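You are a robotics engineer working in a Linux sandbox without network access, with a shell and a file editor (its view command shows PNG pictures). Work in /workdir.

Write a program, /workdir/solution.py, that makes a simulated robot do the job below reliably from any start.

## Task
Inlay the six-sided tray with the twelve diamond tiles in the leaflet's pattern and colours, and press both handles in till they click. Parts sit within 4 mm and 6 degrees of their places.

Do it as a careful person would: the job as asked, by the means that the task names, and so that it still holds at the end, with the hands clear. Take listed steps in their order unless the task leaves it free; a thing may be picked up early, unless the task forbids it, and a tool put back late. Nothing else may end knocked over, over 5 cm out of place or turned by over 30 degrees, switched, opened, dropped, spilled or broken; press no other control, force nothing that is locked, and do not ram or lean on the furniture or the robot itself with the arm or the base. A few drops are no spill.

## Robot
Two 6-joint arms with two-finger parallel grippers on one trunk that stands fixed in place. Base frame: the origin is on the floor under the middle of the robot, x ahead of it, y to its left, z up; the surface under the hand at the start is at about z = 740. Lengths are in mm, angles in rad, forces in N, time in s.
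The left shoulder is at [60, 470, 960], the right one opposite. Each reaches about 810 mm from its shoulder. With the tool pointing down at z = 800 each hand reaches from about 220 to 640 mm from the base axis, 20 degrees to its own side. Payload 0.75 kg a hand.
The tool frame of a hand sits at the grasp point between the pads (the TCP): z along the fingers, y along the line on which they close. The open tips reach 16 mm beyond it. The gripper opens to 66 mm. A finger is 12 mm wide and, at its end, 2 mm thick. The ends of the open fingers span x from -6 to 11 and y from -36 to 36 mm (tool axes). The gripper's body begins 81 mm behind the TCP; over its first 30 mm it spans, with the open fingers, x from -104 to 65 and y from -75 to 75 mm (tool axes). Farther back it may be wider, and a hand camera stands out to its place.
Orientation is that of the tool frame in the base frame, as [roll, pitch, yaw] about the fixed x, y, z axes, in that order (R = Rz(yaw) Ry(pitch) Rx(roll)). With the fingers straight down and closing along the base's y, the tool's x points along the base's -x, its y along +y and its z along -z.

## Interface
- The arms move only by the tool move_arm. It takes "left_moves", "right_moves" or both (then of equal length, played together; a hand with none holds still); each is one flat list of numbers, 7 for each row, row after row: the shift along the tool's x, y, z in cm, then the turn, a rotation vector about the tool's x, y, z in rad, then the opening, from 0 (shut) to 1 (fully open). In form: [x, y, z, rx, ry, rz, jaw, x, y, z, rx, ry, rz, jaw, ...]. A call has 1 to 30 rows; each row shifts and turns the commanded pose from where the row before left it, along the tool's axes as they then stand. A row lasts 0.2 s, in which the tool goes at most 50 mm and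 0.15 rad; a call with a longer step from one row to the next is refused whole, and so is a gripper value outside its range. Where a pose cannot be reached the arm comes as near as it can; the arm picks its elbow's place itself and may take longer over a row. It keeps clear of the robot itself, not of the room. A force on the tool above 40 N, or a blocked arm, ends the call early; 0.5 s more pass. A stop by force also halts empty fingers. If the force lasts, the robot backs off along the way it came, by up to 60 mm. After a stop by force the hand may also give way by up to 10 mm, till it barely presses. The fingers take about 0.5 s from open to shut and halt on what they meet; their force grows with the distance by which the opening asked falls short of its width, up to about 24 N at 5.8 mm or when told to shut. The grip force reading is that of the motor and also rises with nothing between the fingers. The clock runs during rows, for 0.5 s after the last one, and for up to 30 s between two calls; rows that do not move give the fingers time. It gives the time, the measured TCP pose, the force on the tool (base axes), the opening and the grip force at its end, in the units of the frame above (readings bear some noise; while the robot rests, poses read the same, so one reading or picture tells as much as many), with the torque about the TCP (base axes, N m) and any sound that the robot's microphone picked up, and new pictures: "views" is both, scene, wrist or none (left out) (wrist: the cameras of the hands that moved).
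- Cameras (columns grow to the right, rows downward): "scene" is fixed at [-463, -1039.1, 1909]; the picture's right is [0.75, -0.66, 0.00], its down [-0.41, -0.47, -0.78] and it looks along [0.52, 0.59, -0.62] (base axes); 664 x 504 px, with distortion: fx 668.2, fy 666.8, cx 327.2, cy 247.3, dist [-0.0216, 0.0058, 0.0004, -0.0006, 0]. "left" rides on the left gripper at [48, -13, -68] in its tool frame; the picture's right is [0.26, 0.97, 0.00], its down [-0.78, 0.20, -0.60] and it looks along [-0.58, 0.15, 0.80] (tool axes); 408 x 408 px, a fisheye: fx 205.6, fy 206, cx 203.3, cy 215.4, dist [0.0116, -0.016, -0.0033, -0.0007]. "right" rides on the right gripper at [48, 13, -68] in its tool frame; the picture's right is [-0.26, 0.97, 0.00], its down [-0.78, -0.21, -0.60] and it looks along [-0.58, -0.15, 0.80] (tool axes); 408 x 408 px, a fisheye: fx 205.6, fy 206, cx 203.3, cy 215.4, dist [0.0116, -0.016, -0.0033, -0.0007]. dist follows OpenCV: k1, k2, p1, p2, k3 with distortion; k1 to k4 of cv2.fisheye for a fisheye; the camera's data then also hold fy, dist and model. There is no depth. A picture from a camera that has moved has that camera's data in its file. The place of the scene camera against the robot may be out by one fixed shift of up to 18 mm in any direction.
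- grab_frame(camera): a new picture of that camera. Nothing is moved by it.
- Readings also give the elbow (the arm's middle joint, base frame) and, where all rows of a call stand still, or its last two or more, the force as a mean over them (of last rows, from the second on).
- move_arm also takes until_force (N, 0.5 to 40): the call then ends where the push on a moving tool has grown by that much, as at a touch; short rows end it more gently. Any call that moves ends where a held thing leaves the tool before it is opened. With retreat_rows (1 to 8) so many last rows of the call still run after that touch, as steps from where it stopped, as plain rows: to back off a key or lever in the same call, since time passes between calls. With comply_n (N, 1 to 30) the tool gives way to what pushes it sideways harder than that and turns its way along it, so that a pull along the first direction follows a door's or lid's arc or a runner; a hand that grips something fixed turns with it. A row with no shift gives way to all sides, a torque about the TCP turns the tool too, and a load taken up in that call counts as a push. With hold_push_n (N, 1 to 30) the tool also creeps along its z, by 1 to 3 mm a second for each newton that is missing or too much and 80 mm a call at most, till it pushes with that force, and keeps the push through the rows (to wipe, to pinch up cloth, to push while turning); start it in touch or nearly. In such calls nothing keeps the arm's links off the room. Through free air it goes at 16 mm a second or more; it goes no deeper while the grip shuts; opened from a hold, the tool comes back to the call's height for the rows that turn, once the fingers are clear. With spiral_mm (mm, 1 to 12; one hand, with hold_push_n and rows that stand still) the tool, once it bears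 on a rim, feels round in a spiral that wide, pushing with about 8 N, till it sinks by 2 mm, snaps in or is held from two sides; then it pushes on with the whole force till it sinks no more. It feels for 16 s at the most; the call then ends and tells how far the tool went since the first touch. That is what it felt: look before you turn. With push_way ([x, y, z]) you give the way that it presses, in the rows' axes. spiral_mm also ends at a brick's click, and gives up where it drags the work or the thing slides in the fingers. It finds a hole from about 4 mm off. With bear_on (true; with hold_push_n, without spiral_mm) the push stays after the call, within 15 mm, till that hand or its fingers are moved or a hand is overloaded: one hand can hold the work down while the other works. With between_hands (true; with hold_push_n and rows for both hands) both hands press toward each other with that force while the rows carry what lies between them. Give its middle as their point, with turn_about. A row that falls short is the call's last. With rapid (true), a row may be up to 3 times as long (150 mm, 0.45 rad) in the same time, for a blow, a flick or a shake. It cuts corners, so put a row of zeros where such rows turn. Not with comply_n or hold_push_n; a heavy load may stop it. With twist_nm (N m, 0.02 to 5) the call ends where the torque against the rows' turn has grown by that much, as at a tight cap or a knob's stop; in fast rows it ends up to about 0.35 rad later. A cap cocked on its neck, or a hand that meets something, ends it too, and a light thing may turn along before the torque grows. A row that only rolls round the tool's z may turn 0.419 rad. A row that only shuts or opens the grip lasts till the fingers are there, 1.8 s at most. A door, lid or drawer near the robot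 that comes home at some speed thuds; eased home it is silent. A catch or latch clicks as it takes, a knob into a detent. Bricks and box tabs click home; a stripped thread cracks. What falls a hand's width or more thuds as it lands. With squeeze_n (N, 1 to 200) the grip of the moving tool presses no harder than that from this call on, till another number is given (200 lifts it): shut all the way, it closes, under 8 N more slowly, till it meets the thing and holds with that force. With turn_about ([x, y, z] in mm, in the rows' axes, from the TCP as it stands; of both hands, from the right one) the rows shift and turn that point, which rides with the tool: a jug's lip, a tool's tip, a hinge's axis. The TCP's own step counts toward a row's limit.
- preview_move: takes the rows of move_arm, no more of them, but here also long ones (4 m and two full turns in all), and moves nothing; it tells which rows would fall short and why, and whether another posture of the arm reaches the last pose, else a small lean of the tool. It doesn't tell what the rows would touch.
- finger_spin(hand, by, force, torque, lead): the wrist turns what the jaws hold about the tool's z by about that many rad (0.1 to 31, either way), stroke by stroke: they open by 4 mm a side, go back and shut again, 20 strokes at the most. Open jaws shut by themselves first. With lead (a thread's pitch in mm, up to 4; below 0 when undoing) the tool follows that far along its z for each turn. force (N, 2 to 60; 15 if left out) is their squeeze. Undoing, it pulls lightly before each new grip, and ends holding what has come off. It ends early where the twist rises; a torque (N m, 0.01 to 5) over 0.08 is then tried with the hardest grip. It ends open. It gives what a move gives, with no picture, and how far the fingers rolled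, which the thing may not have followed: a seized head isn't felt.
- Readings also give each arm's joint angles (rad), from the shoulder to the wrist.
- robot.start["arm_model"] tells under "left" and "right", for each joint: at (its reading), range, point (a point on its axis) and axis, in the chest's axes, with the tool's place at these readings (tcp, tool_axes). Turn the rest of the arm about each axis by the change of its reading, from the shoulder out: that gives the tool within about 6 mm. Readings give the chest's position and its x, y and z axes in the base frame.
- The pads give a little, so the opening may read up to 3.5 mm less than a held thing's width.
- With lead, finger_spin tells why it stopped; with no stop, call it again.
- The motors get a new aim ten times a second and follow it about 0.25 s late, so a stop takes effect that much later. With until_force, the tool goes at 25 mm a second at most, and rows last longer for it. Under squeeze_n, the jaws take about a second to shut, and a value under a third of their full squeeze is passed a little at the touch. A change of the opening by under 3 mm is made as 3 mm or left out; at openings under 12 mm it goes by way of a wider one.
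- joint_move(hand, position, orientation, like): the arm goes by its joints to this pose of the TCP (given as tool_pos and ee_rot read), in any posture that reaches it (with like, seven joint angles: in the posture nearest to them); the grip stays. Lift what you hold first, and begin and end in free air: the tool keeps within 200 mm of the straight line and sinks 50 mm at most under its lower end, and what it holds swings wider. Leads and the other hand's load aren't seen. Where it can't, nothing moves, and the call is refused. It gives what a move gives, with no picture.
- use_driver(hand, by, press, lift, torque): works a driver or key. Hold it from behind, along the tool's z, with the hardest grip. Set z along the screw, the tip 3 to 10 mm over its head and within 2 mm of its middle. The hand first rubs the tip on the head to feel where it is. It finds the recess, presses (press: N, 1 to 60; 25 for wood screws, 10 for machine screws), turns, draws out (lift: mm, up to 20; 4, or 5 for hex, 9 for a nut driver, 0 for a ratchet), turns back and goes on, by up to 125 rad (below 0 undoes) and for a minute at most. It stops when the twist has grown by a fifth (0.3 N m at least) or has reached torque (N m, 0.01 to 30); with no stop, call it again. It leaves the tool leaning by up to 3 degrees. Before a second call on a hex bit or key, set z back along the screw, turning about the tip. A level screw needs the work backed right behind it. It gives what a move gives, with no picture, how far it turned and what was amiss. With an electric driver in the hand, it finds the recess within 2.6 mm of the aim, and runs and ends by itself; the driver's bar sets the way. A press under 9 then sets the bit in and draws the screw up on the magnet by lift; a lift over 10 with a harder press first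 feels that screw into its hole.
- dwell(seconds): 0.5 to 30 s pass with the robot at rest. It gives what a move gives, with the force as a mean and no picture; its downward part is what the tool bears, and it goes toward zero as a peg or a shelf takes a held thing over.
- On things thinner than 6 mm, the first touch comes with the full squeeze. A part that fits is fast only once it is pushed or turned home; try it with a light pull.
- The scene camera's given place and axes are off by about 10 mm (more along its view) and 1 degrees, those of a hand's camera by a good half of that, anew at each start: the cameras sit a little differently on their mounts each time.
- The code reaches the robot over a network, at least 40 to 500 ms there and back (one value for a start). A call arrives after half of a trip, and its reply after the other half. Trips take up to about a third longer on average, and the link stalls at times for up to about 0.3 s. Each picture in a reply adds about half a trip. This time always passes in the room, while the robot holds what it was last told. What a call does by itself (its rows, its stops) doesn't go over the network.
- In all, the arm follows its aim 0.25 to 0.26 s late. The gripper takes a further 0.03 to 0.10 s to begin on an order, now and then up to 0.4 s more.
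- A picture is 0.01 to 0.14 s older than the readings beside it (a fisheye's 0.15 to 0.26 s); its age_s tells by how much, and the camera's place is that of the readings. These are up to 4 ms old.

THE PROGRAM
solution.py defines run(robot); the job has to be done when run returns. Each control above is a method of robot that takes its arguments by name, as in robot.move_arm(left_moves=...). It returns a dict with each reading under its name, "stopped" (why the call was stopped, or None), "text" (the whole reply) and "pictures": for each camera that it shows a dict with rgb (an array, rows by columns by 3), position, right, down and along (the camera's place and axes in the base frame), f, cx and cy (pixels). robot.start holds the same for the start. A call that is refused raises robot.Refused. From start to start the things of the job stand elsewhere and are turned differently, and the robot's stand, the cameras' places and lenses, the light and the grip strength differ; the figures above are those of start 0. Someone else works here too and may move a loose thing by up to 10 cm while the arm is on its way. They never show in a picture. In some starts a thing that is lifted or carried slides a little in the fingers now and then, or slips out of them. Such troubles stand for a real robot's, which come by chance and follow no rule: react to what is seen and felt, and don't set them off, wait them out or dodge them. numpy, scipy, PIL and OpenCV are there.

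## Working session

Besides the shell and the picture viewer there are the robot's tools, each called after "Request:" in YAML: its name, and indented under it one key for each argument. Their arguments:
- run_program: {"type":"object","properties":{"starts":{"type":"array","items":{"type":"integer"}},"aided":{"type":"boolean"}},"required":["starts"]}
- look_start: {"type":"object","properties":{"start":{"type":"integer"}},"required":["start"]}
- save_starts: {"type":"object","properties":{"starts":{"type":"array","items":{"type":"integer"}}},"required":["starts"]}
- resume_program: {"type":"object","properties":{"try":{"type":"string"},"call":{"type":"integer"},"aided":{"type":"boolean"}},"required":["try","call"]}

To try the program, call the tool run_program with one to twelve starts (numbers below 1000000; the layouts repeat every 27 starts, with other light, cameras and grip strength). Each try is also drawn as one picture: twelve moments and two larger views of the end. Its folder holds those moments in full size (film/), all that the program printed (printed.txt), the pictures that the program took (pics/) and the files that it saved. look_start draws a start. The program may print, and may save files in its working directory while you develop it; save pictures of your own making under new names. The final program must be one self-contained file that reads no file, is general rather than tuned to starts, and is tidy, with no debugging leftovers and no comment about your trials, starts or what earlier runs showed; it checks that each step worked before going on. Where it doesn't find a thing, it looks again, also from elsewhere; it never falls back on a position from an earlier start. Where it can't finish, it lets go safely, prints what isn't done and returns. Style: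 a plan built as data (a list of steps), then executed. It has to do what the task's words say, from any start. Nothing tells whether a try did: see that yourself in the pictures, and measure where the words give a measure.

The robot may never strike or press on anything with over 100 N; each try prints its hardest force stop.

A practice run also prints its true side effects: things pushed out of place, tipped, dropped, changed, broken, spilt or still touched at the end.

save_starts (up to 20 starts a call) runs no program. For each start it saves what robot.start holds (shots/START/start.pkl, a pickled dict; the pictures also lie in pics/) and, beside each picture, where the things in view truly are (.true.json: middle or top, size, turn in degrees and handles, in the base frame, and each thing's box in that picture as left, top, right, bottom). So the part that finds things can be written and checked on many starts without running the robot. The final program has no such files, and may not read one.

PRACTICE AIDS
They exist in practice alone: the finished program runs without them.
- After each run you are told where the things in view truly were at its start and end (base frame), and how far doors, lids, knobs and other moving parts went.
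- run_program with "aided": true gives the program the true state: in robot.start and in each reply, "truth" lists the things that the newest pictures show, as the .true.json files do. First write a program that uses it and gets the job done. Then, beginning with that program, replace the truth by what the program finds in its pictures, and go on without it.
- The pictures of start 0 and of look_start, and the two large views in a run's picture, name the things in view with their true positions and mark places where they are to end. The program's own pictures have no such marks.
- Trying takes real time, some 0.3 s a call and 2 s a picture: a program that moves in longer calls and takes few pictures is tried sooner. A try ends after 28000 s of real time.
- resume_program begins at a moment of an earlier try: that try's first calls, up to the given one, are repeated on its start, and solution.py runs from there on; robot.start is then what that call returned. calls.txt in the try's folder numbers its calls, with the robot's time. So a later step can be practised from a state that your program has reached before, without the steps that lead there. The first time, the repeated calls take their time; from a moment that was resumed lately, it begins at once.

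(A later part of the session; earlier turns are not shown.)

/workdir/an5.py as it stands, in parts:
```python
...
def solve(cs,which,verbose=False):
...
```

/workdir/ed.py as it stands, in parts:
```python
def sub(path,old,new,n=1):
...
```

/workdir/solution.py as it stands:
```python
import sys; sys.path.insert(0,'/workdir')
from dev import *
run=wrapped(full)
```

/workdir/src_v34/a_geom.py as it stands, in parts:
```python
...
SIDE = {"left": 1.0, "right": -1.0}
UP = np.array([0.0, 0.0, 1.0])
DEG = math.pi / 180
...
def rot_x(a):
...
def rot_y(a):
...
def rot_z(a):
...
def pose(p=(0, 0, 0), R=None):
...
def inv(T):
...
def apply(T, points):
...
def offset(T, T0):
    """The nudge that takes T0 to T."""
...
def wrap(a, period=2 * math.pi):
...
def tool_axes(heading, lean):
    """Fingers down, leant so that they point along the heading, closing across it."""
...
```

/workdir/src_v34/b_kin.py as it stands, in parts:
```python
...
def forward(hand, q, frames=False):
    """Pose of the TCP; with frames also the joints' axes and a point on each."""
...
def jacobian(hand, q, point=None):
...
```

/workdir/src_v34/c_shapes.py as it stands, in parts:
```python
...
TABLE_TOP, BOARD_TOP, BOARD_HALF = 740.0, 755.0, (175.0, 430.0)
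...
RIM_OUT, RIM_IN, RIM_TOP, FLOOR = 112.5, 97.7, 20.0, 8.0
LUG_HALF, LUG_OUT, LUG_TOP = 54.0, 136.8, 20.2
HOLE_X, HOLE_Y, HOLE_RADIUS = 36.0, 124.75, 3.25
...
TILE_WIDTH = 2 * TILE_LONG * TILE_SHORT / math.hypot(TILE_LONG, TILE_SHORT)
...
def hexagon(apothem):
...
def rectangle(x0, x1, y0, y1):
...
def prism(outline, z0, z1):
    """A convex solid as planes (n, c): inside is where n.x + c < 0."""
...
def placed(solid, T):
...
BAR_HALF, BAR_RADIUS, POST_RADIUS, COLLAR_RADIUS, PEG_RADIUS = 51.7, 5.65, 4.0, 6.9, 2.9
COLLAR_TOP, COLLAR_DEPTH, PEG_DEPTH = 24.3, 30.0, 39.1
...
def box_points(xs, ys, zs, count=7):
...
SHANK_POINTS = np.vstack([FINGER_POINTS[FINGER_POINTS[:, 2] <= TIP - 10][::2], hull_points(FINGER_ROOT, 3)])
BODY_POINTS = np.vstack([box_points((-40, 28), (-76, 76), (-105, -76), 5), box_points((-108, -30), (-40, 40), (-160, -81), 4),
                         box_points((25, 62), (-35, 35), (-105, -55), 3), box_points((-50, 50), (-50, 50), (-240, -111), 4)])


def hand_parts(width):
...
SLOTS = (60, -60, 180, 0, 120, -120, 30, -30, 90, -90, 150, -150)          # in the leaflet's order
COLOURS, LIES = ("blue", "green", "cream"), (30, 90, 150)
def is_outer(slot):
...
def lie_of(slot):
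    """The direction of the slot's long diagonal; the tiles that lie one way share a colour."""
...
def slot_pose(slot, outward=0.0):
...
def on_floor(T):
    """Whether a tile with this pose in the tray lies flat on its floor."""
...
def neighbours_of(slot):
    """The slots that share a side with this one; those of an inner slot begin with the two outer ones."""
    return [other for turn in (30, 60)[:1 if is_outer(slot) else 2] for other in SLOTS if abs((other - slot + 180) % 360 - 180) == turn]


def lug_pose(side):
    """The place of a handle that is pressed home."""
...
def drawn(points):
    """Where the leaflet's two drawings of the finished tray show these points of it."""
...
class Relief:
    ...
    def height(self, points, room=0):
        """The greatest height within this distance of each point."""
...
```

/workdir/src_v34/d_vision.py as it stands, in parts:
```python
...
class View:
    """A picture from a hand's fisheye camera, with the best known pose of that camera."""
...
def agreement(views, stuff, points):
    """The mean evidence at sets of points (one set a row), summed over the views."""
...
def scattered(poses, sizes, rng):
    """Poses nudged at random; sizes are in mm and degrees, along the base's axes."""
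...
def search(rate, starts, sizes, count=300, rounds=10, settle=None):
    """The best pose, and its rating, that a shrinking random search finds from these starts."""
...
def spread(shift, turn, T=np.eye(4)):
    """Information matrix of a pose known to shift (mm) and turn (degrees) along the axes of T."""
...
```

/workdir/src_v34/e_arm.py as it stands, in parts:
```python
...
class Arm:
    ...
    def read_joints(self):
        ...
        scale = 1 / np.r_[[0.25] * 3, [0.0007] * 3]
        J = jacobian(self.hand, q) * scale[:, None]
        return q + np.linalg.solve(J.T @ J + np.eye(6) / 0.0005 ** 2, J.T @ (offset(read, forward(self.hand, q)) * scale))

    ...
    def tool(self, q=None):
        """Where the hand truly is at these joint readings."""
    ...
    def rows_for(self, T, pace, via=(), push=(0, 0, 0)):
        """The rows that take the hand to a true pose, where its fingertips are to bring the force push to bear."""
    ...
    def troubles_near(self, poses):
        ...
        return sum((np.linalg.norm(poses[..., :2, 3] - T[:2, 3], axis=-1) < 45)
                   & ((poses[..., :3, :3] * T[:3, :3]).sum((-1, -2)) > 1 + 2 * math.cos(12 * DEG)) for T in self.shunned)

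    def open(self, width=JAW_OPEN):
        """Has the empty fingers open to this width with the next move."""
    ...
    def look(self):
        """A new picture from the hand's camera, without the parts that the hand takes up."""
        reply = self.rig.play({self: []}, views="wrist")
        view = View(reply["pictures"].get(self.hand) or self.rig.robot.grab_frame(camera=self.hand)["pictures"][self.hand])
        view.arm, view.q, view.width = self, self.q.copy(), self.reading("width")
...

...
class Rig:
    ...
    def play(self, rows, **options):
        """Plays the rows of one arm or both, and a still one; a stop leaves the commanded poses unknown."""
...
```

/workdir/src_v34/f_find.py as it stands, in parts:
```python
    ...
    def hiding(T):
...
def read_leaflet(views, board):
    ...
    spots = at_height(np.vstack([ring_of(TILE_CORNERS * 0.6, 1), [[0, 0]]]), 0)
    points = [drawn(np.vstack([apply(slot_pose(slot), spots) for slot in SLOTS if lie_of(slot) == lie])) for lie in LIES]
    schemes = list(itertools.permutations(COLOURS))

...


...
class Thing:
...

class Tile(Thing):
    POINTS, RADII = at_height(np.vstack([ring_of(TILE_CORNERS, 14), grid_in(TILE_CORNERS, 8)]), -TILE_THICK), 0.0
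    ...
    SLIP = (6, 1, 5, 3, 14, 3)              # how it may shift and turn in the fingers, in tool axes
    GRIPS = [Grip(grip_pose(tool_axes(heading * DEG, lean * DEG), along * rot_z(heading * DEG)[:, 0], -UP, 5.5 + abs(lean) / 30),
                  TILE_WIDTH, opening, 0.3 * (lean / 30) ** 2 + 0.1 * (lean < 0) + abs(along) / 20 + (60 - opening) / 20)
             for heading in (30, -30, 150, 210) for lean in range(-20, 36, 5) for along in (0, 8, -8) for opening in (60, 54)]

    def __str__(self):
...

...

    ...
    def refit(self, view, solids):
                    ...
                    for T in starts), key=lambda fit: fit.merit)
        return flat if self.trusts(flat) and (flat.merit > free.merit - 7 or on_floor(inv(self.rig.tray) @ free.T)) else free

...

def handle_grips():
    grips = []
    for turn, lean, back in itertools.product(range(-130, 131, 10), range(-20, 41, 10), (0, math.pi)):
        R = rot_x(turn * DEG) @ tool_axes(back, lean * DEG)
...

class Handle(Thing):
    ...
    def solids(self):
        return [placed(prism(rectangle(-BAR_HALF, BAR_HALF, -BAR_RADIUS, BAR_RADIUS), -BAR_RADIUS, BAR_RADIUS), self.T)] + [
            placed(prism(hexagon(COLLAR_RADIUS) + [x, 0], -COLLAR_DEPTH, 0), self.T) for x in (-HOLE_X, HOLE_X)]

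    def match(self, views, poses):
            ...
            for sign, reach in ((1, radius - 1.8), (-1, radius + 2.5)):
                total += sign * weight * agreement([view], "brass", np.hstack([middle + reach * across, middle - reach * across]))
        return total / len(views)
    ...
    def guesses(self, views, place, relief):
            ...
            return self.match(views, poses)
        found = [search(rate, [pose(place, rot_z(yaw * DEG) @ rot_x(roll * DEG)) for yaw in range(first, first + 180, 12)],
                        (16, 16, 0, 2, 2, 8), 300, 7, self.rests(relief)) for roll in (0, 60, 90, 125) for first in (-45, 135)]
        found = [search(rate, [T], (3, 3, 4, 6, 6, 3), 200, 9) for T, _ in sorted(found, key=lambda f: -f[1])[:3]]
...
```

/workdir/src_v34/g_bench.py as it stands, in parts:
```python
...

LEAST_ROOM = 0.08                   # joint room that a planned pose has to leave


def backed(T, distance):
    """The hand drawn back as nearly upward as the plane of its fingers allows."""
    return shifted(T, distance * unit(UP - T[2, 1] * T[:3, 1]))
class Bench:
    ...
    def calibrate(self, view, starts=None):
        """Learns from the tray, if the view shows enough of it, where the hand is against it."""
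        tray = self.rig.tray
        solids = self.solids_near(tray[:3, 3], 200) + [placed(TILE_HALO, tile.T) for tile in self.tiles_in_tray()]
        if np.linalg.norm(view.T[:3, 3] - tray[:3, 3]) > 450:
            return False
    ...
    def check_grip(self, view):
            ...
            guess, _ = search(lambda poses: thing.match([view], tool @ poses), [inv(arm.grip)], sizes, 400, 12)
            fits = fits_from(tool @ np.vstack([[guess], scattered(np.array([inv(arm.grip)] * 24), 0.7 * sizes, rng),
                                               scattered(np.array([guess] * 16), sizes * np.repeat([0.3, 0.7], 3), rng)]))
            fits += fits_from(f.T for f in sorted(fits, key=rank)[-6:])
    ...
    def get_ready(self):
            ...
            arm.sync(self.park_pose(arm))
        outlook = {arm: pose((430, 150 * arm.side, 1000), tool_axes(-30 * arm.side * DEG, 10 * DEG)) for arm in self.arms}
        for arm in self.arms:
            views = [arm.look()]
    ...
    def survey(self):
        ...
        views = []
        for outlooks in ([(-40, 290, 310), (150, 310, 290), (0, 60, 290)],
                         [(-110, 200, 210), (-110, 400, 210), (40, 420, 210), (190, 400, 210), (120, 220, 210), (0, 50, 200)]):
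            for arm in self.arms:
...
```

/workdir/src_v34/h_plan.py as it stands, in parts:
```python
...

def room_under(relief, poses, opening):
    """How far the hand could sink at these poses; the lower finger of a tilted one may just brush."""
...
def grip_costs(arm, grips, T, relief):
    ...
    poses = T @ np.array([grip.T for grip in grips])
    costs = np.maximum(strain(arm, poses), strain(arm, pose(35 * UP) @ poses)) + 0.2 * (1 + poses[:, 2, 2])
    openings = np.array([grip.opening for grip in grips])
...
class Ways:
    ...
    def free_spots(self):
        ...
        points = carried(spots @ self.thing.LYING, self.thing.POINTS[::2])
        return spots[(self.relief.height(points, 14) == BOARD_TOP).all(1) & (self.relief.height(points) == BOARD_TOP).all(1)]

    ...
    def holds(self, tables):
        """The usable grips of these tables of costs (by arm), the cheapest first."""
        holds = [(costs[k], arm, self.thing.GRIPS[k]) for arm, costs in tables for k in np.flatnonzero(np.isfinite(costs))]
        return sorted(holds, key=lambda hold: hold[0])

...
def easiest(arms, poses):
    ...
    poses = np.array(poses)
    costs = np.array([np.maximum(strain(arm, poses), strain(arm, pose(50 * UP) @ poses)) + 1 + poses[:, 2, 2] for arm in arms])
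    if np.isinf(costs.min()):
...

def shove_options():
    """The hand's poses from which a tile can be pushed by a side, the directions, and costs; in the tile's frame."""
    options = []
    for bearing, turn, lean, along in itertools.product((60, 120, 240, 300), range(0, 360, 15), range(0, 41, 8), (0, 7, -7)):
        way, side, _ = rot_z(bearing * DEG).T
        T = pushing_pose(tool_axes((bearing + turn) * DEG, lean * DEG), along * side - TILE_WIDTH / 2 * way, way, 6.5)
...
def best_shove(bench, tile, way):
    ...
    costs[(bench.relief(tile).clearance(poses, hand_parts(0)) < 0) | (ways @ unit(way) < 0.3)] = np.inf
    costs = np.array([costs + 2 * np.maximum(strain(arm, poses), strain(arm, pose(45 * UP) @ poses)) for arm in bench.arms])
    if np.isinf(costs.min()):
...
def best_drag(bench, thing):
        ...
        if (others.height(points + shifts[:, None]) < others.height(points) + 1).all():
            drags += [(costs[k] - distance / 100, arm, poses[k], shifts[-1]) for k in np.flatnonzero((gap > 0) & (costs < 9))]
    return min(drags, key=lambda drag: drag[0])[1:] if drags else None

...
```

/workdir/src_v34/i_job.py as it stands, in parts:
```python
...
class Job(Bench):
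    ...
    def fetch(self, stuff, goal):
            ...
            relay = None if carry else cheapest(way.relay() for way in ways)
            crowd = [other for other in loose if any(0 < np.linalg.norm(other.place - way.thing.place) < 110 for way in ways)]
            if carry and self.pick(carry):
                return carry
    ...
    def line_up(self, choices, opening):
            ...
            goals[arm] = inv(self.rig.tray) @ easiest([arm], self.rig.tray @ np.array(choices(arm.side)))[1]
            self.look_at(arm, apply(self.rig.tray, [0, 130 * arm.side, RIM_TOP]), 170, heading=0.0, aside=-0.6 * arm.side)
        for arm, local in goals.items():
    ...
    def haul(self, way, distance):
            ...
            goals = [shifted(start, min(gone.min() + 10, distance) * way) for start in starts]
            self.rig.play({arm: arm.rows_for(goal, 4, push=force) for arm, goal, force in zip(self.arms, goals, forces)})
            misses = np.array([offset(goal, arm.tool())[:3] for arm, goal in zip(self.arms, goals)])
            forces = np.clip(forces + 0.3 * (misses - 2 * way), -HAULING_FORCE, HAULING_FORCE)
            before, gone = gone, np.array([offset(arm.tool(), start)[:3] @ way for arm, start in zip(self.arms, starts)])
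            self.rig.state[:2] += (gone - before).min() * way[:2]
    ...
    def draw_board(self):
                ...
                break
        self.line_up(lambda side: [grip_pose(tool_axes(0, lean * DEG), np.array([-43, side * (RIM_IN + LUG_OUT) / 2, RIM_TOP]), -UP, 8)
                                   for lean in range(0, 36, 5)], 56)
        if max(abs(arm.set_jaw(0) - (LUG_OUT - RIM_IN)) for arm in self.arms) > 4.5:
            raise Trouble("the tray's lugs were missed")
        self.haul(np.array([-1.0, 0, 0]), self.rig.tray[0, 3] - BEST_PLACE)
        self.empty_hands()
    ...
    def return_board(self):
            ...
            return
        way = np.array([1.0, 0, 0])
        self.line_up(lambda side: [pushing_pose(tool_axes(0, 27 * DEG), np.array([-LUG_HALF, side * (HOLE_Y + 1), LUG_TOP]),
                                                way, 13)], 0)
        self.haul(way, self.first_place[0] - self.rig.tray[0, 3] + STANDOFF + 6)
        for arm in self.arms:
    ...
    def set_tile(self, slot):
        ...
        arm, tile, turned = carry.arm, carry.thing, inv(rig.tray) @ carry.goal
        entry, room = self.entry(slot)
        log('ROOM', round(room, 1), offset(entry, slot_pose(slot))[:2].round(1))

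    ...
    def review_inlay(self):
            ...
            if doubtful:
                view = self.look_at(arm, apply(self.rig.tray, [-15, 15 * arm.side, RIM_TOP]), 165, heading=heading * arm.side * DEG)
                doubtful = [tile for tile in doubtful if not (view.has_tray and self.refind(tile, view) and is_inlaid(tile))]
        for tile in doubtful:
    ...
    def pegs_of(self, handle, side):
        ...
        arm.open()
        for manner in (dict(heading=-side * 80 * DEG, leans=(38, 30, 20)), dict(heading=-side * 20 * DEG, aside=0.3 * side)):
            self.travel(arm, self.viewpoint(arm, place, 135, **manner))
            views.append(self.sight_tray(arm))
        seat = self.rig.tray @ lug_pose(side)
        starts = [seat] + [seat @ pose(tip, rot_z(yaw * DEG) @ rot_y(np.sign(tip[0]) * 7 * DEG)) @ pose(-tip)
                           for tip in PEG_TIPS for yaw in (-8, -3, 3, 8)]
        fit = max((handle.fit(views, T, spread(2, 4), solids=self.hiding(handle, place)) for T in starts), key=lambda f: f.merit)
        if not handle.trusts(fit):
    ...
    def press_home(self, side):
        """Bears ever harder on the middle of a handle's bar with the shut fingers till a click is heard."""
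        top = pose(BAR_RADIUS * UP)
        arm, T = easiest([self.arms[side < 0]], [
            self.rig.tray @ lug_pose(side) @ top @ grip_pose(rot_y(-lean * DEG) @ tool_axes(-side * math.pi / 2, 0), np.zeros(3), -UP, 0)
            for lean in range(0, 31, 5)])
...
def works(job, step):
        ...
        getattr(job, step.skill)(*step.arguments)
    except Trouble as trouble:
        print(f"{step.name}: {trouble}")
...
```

```bash
cd /workdir; cat ed.py; cat > tidy1.py <<'E'
from ed import sub
import re
s=open('src/i_job.py').read(); s=re.sub(r"\n +log\('[A-Z]+'.*","",s); open('src/i_job.py','w').write(s)
sub('c_shapes.py','''BODY_POINTS = np.vstack([box_points((-40, 28), (-76, 76), (-105, -76), 5), box_points((-108, -30), (-40, 40), (-160, -81), 4),
                         box_points((25, 62), (-35, 35), (-105, -55), 3), box_points((-50, 50), (-50, 50), (-240, -111), 4)])''',
'''BODY_POINTS = np.vstack([box_points((-40, 28), (-76, 76), (-105, -76), 5),
                         box_points((-108, -30), (-40, 40), (-160, -81), 4),
                         box_points((25, 62), (-35, 35), (-105, -55), 3),
                         box_points((-50, 50), (-50, 50), (-240, -111), 4)])''')
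sub('c_shapes.py','''    return [other for turn in (30, 60)[:1 if is_outer(slot) else 2] for other in SLOTS if abs((other - slot + 180) % 360 - 180) == turn]''',
'''    turns = (30,) if is_outer(slot) else (30, 60)
    return [other for turn in turns for other in SLOTS if abs(wrap(other - slot, 360)) == turn]''')
sub('e_arm.py','''        J = jacobian(self.hand, q) * scale[:, None]
        return q + np.linalg.solve(J.T @ J + np.eye(6) / 0.0005 ** 2, J.T @ (offset(read, forward(self.hand, q)) * scale))''',
'''        J, miss = jacobian(self.hand, q) * scale[:, None], offset(read, forward(self.hand, q)) * scale
        return q + np.linalg.solve(J.T @ J + np.eye(6) / 0.0005 ** 2, J.T @ miss)''')
sub('e_arm.py','''                   & ((poses[..., :3, :3] * T[:3, :3]).sum((-1, -2)) > 1 + 2 * math.cos(12 * DEG)) for T in self.shunned)''',
'''                   & ((poses[..., :3, :3] * T[:3, :3]).sum((-1, -2)) > 1 + 2 * math.cos(12 * DEG))
                   for T in self.shunned)''')
sub('e_arm.py','''        reply = self.rig.play({self: []}, views="wrist")
        view = View(reply["pictures"].get(self.hand) or self.rig.robot.grab_frame(camera=self.hand)["pictures"][self.hand])''',
'''        picture = self.rig.play({self: []}, views="wrist")["pictures"].get(self.hand)
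        view = View(picture or self.rig.robot.grab_frame(camera=self.hand)["pictures"][self.hand])''')
sub('f_find.py','''    points = [drawn(np.vstack([apply(slot_pose(slot), spots) for slot in SLOTS if lie_of(slot) == lie])) for lie in LIES]''',
'''    points = [drawn(np.vstack([apply(slot_pose(slot), spots) for slot in SLOTS if lie_of(slot) == lie]))
              for lie in LIES]''')
sub('f_find.py','''    GRIPS = [Grip(grip_pose(tool_axes(heading * DEG, lean * DEG), along * rot_z(heading * DEG)[:, 0], -UP, 5.5 + abs(lean) / 30),
                  TILE_WIDTH, opening, 0.3 * (lean / 30) ** 2 + 0.1 * (lean < 0) + abs(along) / 20 + (60 - opening) / 20)
             for heading in (30, -30, 150, 210) for lean in range(-20, 36, 5) for along in (0, 8, -8) for opening in (60, 54)]
''','''    GRIPS = tile_grips()
''')
sub('f_find.py','''class Tile(Thing):''','''def tile_grips():
    """Grips across either pair of a tile's sides."""
    grips = []
    for heading, lean, along in itertools.product((30, -30, 150, 210), range(-20, 36, 5), (0, 8, -8)):
        point = along * rot_z(heading * DEG)[:, 0]
        T = grip_pose(tool_axes(heading * DEG, lean * DEG), point, -UP, 5.5 + abs(lean) / 30)
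        cost = 0.3 * (lean / 30) ** 2 + 0.1 * (lean < 0) + abs(along) / 20
        grips += [Grip(T, TILE_WIDTH, opening, cost + (60 - opening) / 20) for opening in (60, 54)]
    return grips


class Tile(Thing):''')
sub('f_find.py','''def handle_grips():
''','''def handle_grips():
    """Grips on a handle's bar, posts and collars; only deep ones on the middle of the bar serve to fit it."""
''')
sub('f_find.py','''        return flat if self.trusts(flat) and (flat.merit > free.merit - 7 or on_floor(inv(self.rig.tray) @ free.T)) else free''',
'''        lies_flat = flat.merit > free.merit - 7 or on_floor(inv(self.rig.tray) @ free.T)
        return flat if self.trusts(flat) and lies_flat else free''')
sub('f_find.py','''        return [placed(prism(rectangle(-BAR_HALF, BAR_HALF, -BAR_RADIUS, BAR_RADIUS), -BAR_RADIUS, BAR_RADIUS), self.T)] + [
            placed(prism(hexagon(COLLAR_RADIUS) + [x, 0], -COLLAR_DEPTH, 0), self.T) for x in (-HOLE_X, HOLE_X)]''',
'''        bar = prism(rectangle(-BAR_HALF, BAR_HALF, -BAR_RADIUS, BAR_RADIUS), -BAR_RADIUS, BAR_RADIUS)
        legs = [prism(hexagon(COLLAR_RADIUS) + [x, 0], -COLLAR_DEPTH, 0) for x in (-HOLE_X, HOLE_X)]
        return [placed(solid, self.T) for solid in [bar, *legs]]''')
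sub('f_find.py','''                total += sign * weight * agreement([view], "brass", np.hstack([middle + reach * across, middle - reach * across]))''',
'''                flanks = np.hstack([middle + reach * across, middle - reach * across])
                total += sign * weight * agreement([view], "brass", flanks)''')
sub('f_find.py','''        found = [search(rate, [pose(place, rot_z(yaw * DEG) @ rot_x(roll * DEG)) for yaw in range(first, first + 180, 12)],
                        (16, 16, 0, 2, 2, 8), 300, 7, self.rests(relief)) for roll in (0, 60, 90, 125) for first in (-45, 135)]''',
'''        fans = [[pose(place, rot_z(yaw * DEG) @ rot_x(roll * DEG)) for yaw in range(first, first + 180, 12)]
                for roll in (0, 60, 90, 125) for first in (-45, 135)]
        found = [search(rate, starts, (16, 16, 0, 2, 2, 8), 300, 7, self.rests(relief)) for starts in fans]''')
sub('g_bench.py','''            fits = fits_from(tool @ np.vstack([[guess], scattered(np.array([inv(arm.grip)] * 24), 0.7 * sizes, rng),
                                               scattered(np.array([guess] * 16), sizes * np.repeat([0.3, 0.7], 3), rng)]))''',
'''            about_grip = scattered(np.array([inv(arm.grip)] * 24), 0.7 * sizes, rng)
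            about_guess = scattered(np.array([guess] * 16), sizes * np.repeat([0.3, 0.7], 3), rng)
            fits = fits_from(tool @ np.vstack([[guess], about_grip, about_guess]))''')
sub('g_bench.py','''        outlook = {arm: pose((430, 150 * arm.side, 1000), tool_axes(-30 * arm.side * DEG, 10 * DEG)) for arm in self.arms}''',
'''        outlook = {arm: pose((430, 150 * arm.side, 1000), tool_axes(-30 * arm.side * DEG, 10 * DEG))
                   for arm in self.arms}''')
sub('g_bench.py','''        for outlooks in ([(-40, 290, 310), (150, 310, 290), (0, 60, 290)],
                         [(-110, 200, 210), (-110, 400, 210), (40, 420, 210), (190, 400, 210), (120, 220, 210), (0, 50, 200)]):''',
'''        for outlooks in (FAR_OUTLOOKS, NEAR_OUTLOOKS):''')
sub('g_bench.py','''LEAST_ROOM = 0.08                   # joint room that a planned pose has to leave
''','''LEAST_ROOM = 0.08                   # joint room that a planned pose has to leave
# Points of the board's left half (and, mirrored, of its right half) to look at, and from how far.
FAR_OUTLOOKS = [(-40, 290, 310), (150, 310, 290), (0, 60, 290)]
NEAR_OUTLOOKS = [(-110, 200, 210), (-110, 400, 210), (40, 420, 210), (190, 400, 210), (120, 220, 210), (0, 50, 200)]
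''')
sub('h_plan.py','''        return spots[(self.relief.height(points, 14) == BOARD_TOP).all(1) & (self.relief.height(points) == BOARD_TOP).all(1)]''',
'''        return spots[np.all([self.relief.height(points, room) == BOARD_TOP for room in (0, 14)], (0, 2))]''')
sub('h_plan.py','''        holds = [(costs[k], arm, self.thing.GRIPS[k]) for arm, costs in tables for k in np.flatnonzero(np.isfinite(costs))]''',
'''        holds = [(costs[k], arm, self.thing.GRIPS[k])
                 for arm, costs in tables for k in np.flatnonzero(np.isfinite(costs))]''')
sub('h_plan.py','''def room_under(''','''def approach_strain(arm, poses, height):
    """The strain of coming down to each pose from this height."""
    return np.maximum(strain(arm, poses), strain(arm, pose(height * UP) @ poses))


def room_under(''')
sub('h_plan.py','np.maximum(strain(arm, poses), strain(arm, pose(35 * UP) @ poses))','approach_strain(arm, poses, 35)')
sub('h_plan.py','np.maximum(strain(arm, poses), strain(arm, pose(50 * UP) @ poses))','approach_strain(arm, poses, 50)')
sub('h_plan.py','np.maximum(strain(arm, poses), strain(arm, pose(45 * UP) @ poses))','approach_strain(arm, poses, 45)')
sub('h_plan.py','''    for bearing, turn, lean, along in itertools.product((60, 120, 240, 300), range(0, 360, 15), range(0, 41, 8), (0, 7, -7)):''',
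'''    for bearing, turn, lean, along in itertools.product((60, 120, 240, 300), range(0, 360, 15), range(0, 41, 8),
                                                        (0, 7, -7)):''')
sub('h_plan.py','''            drags += [(costs[k] - distance / 100, arm, poses[k], shifts[-1]) for k in np.flatnonzero((gap > 0) & (costs < 9))]''',
'''            drags += [(costs[k] - distance / 100, arm, poses[k], shifts[-1])
                      for k in np.flatnonzero((gap > 0) & (costs < 9))]''')
sub('i_job.py','''            crowd = [other for other in loose if any(0 < np.linalg.norm(other.place - way.thing.place) < 110 for way in ways)]''',
'''            crowd = [other for other in loose
                     if any(0 < np.linalg.norm(other.place - way.thing.place) < 110 for way in ways)]''')
sub('i_job.py','''            self.look_at(arm, apply(self.rig.tray, [0, 130 * arm.side, RIM_TOP]), 170, heading=0.0, aside=-0.6 * arm.side)''',
'''            lug = apply(self.rig.tray, [0, 130 * arm.side, RIM_TOP])
            self.look_at(arm, lug, 170, heading=0.0, aside=-0.6 * arm.side)''')
sub('i_job.py','''            self.rig.play({arm: arm.rows_for(goal, 4, push=force) for arm, goal, force in zip(self.arms, goals, forces)})''',
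'''            self.rig.play({arm: arm.rows_for(goal, 4, push=force)
                           for arm, goal, force in zip(self.arms, goals, forces)})''')
sub('i_job.py','''            before, gone = gone, np.array([offset(arm.tool(), start)[:3] @ way for arm, start in zip(self.arms, starts)])''',
'''            before = gone
            gone = np.array([offset(arm.tool(), start)[:3] @ way for arm, start in zip(self.arms, starts)])''')
sub('i_job.py','''        self.line_up(lambda side: [grip_pose(tool_axes(0, lean * DEG), np.array([-43, side * (RIM_IN + LUG_OUT) / 2, RIM_TOP]), -UP, 8)
                                   for lean in range(0, 36, 5)], 56)''','''        self.line_up(lug_grips, 56)''')
sub('i_job.py','''        self.line_up(lambda side: [pushing_pose(tool_axes(0, 27 * DEG), np.array([-LUG_HALF, side * (HOLE_Y + 1), LUG_TOP]),
                                                way, 13)], 0)
''','''        self.line_up(lug_pushes, 0)
''')
sub('i_job.py','''        way = np.array([1.0, 0, 0])
        self.line_up(lug_pushes, 0)
        self.haul(way, self.first''','''        self.line_up(lug_pushes, 0)
        self.haul(AHEAD, self.first''')
sub('i_job.py','self.haul(np.array([-1.0, 0, 0]),','self.haul(-AHEAD,')
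sub('a_geom.py','UP = np.array([0.0, 0.0, 1.0])','AHEAD, UP = np.array([1.0, 0.0, 0.0]), np.array([0.0, 0.0, 1.0])')
sub('h_plan.py','''def shove_options():''','''def lug_grips(side):
    """Poses, in the tray's frame, in which a hand can grip across a lug and the rim beside it."""
    point = np.array([-43, side * (RIM_IN + LUG_OUT) / 2, RIM_TOP])
    return [grip_pose(tool_axes(0, lean * DEG), point, -UP, 8) for lean in range(0, 36, 5)]


def lug_pushes(side):
    """Poses, in the tray's frame, from which a shut hand can push on a lug's near end."""
    return [pushing_pose(tool_axes(0, 27 * DEG), np.array([-LUG_HALF, side * (HOLE_Y + 1), LUG_TOP]), AHEAD, 13)]


def shove_options():''')
sub('i_job.py','''                view = self.look_at(arm, apply(self.rig.tray, [-15, 15 * arm.side, RIM_TOP]), 165, heading=heading * arm.side * DEG)
                doubtful = [tile for tile in doubtful if not (view.has_tray and self.refind(tile, view) and is_inlaid(tile))]''',
'''                middle = apply(self.rig.tray, [-15, 15 * arm.side, RIM_TOP])
                view = self.look_at(arm, middle, 165, heading=heading * arm.side * DEG)
                doubtful = [tile for tile in doubtful
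                            if not (view.has_tray and self.refind(tile, view) and is_inlaid(tile))]''')
sub('i_job.py','''        for manner in (dict(heading=-side * 80 * DEG, leans=(38, 30, 20)), dict(heading=-side * 20 * DEG, aside=0.3 * side)):''',
'''        for manner in (dict(heading=-side * 80 * DEG, leans=(38, 30, 20)),
                       dict(heading=-side * 20 * DEG, aside=0.3 * side)):''')
sub('i_job.py','''        fit = max((handle.fit(views, T, spread(2, 4), solids=self.hiding(handle, place)) for T in starts), key=lambda f: f.merit)''',
'''        solids = self.hiding(handle, place)
        fit = max((handle.fit(views, T, spread(2, 4), solids=solids) for T in starts), key=lambda f: f.merit)''')
sub('i_job.py','''        tray = self.rig.tray
        arm, T = easiest([self.arms[side < 0]], [
            tray @ grip_pose(rot_x(-side * tilt * DEG) @ tool_axes(0, lean * DEG), np.array([x, side * HOLE_Y, LUG_TOP + 5]), -UP, 0)''',
'''        tray, over_hole = self.rig.tray, np.array([x, side * HOLE_Y, LUG_TOP + 5])
        arm, T = easiest([self.arms[side < 0]], [
            tray @ grip_pose(rot_x(-side * tilt * DEG) @ tool_axes(0, lean * DEG), over_hole, -UP, 0)''')
sub('i_job.py','''        top = pose(BAR_RADIUS * UP)
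        arm, T = easiest([self.arms[side < 0]], [
            self.rig.tray @ lug_pose(side) @ top @ grip_pose(rot_y(-lean * DEG) @ tool_axes(-side * math.pi / 2, 0), np.zeros(3), -UP, 0)''',
'''        seat = self.rig.tray @ lug_pose(side)
        arm, T = easiest([self.arms[side < 0]], [
            seat @ grip_pose(rot_y(-lean * DEG) @ tool_axes(-side * math.pi / 2, 0), BAR_RADIUS * UP, -UP, 0)''')
sub('i_job.py','''        entry, room = self.entry(slot)
''','''        entry, _ = self.entry(slot)
''')
sub('i_job.py','''    except Trouble as trouble:''','''    except (Trouble, ArithmeticError, ValueError, cv2.error) as trouble:        # a bad picture can break a fit''')
E
python tidy1.py && ./build.sh; awk 'length>120 {print FILENAME":"FNR":"$0}' src/*.py; cat src_v34/*.py > /tmp/oldcore.py; cd /tmp; python - <<'E'
import sys; sys.path.insert(0,'/workdir'); sys.path.insert(0,'/tmp')
import numpy as np, core as a, oldcore as b
print(len(a.Tile.GRIPS),len(b.Tile.GRIPS),all(np.allclose(x.T,y.T) and np.allclose(x[1:],y[1:]) for x,y in zip(a.Tile.GRIPS,b.Tile.GRIPS)))
print(all(a.neighbours_of(s)==b.neighbours_of(s) for s in a.SLOTS))
E
```

```text
def sub(path,old,new,n=1):
    s=open('/workdir/src/'+path).read(); assert s.count(old)==n,(path,s.count(old),old[:60]); open('/workdir/src/'+path,'w').write(s.replace(old,new))
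288 288 True
True
```

```bash
cd /workdir; cp solution.py devsolution.py; cp core.py solution.py; python -c "import solution; print(len(solution.PLAN))"; grep -n -i -E 'log\(|open\(.*["'"'"']|truth|pickle' solution.py | head
```

```text
21
541:        light = np.log(cv2.GaussianBlur(self.rgb, (0, 0), 0.6) + 6)
1012:    light = cv2.GaussianBlur(np.log(np.mean([view.rgb.mean(2) for view in views], 0) + 10), (0, 0), 1.5)
1189:        gap = np.log(view.sample(inner) + 12) - np.log(view.sample(face) + 12)
```

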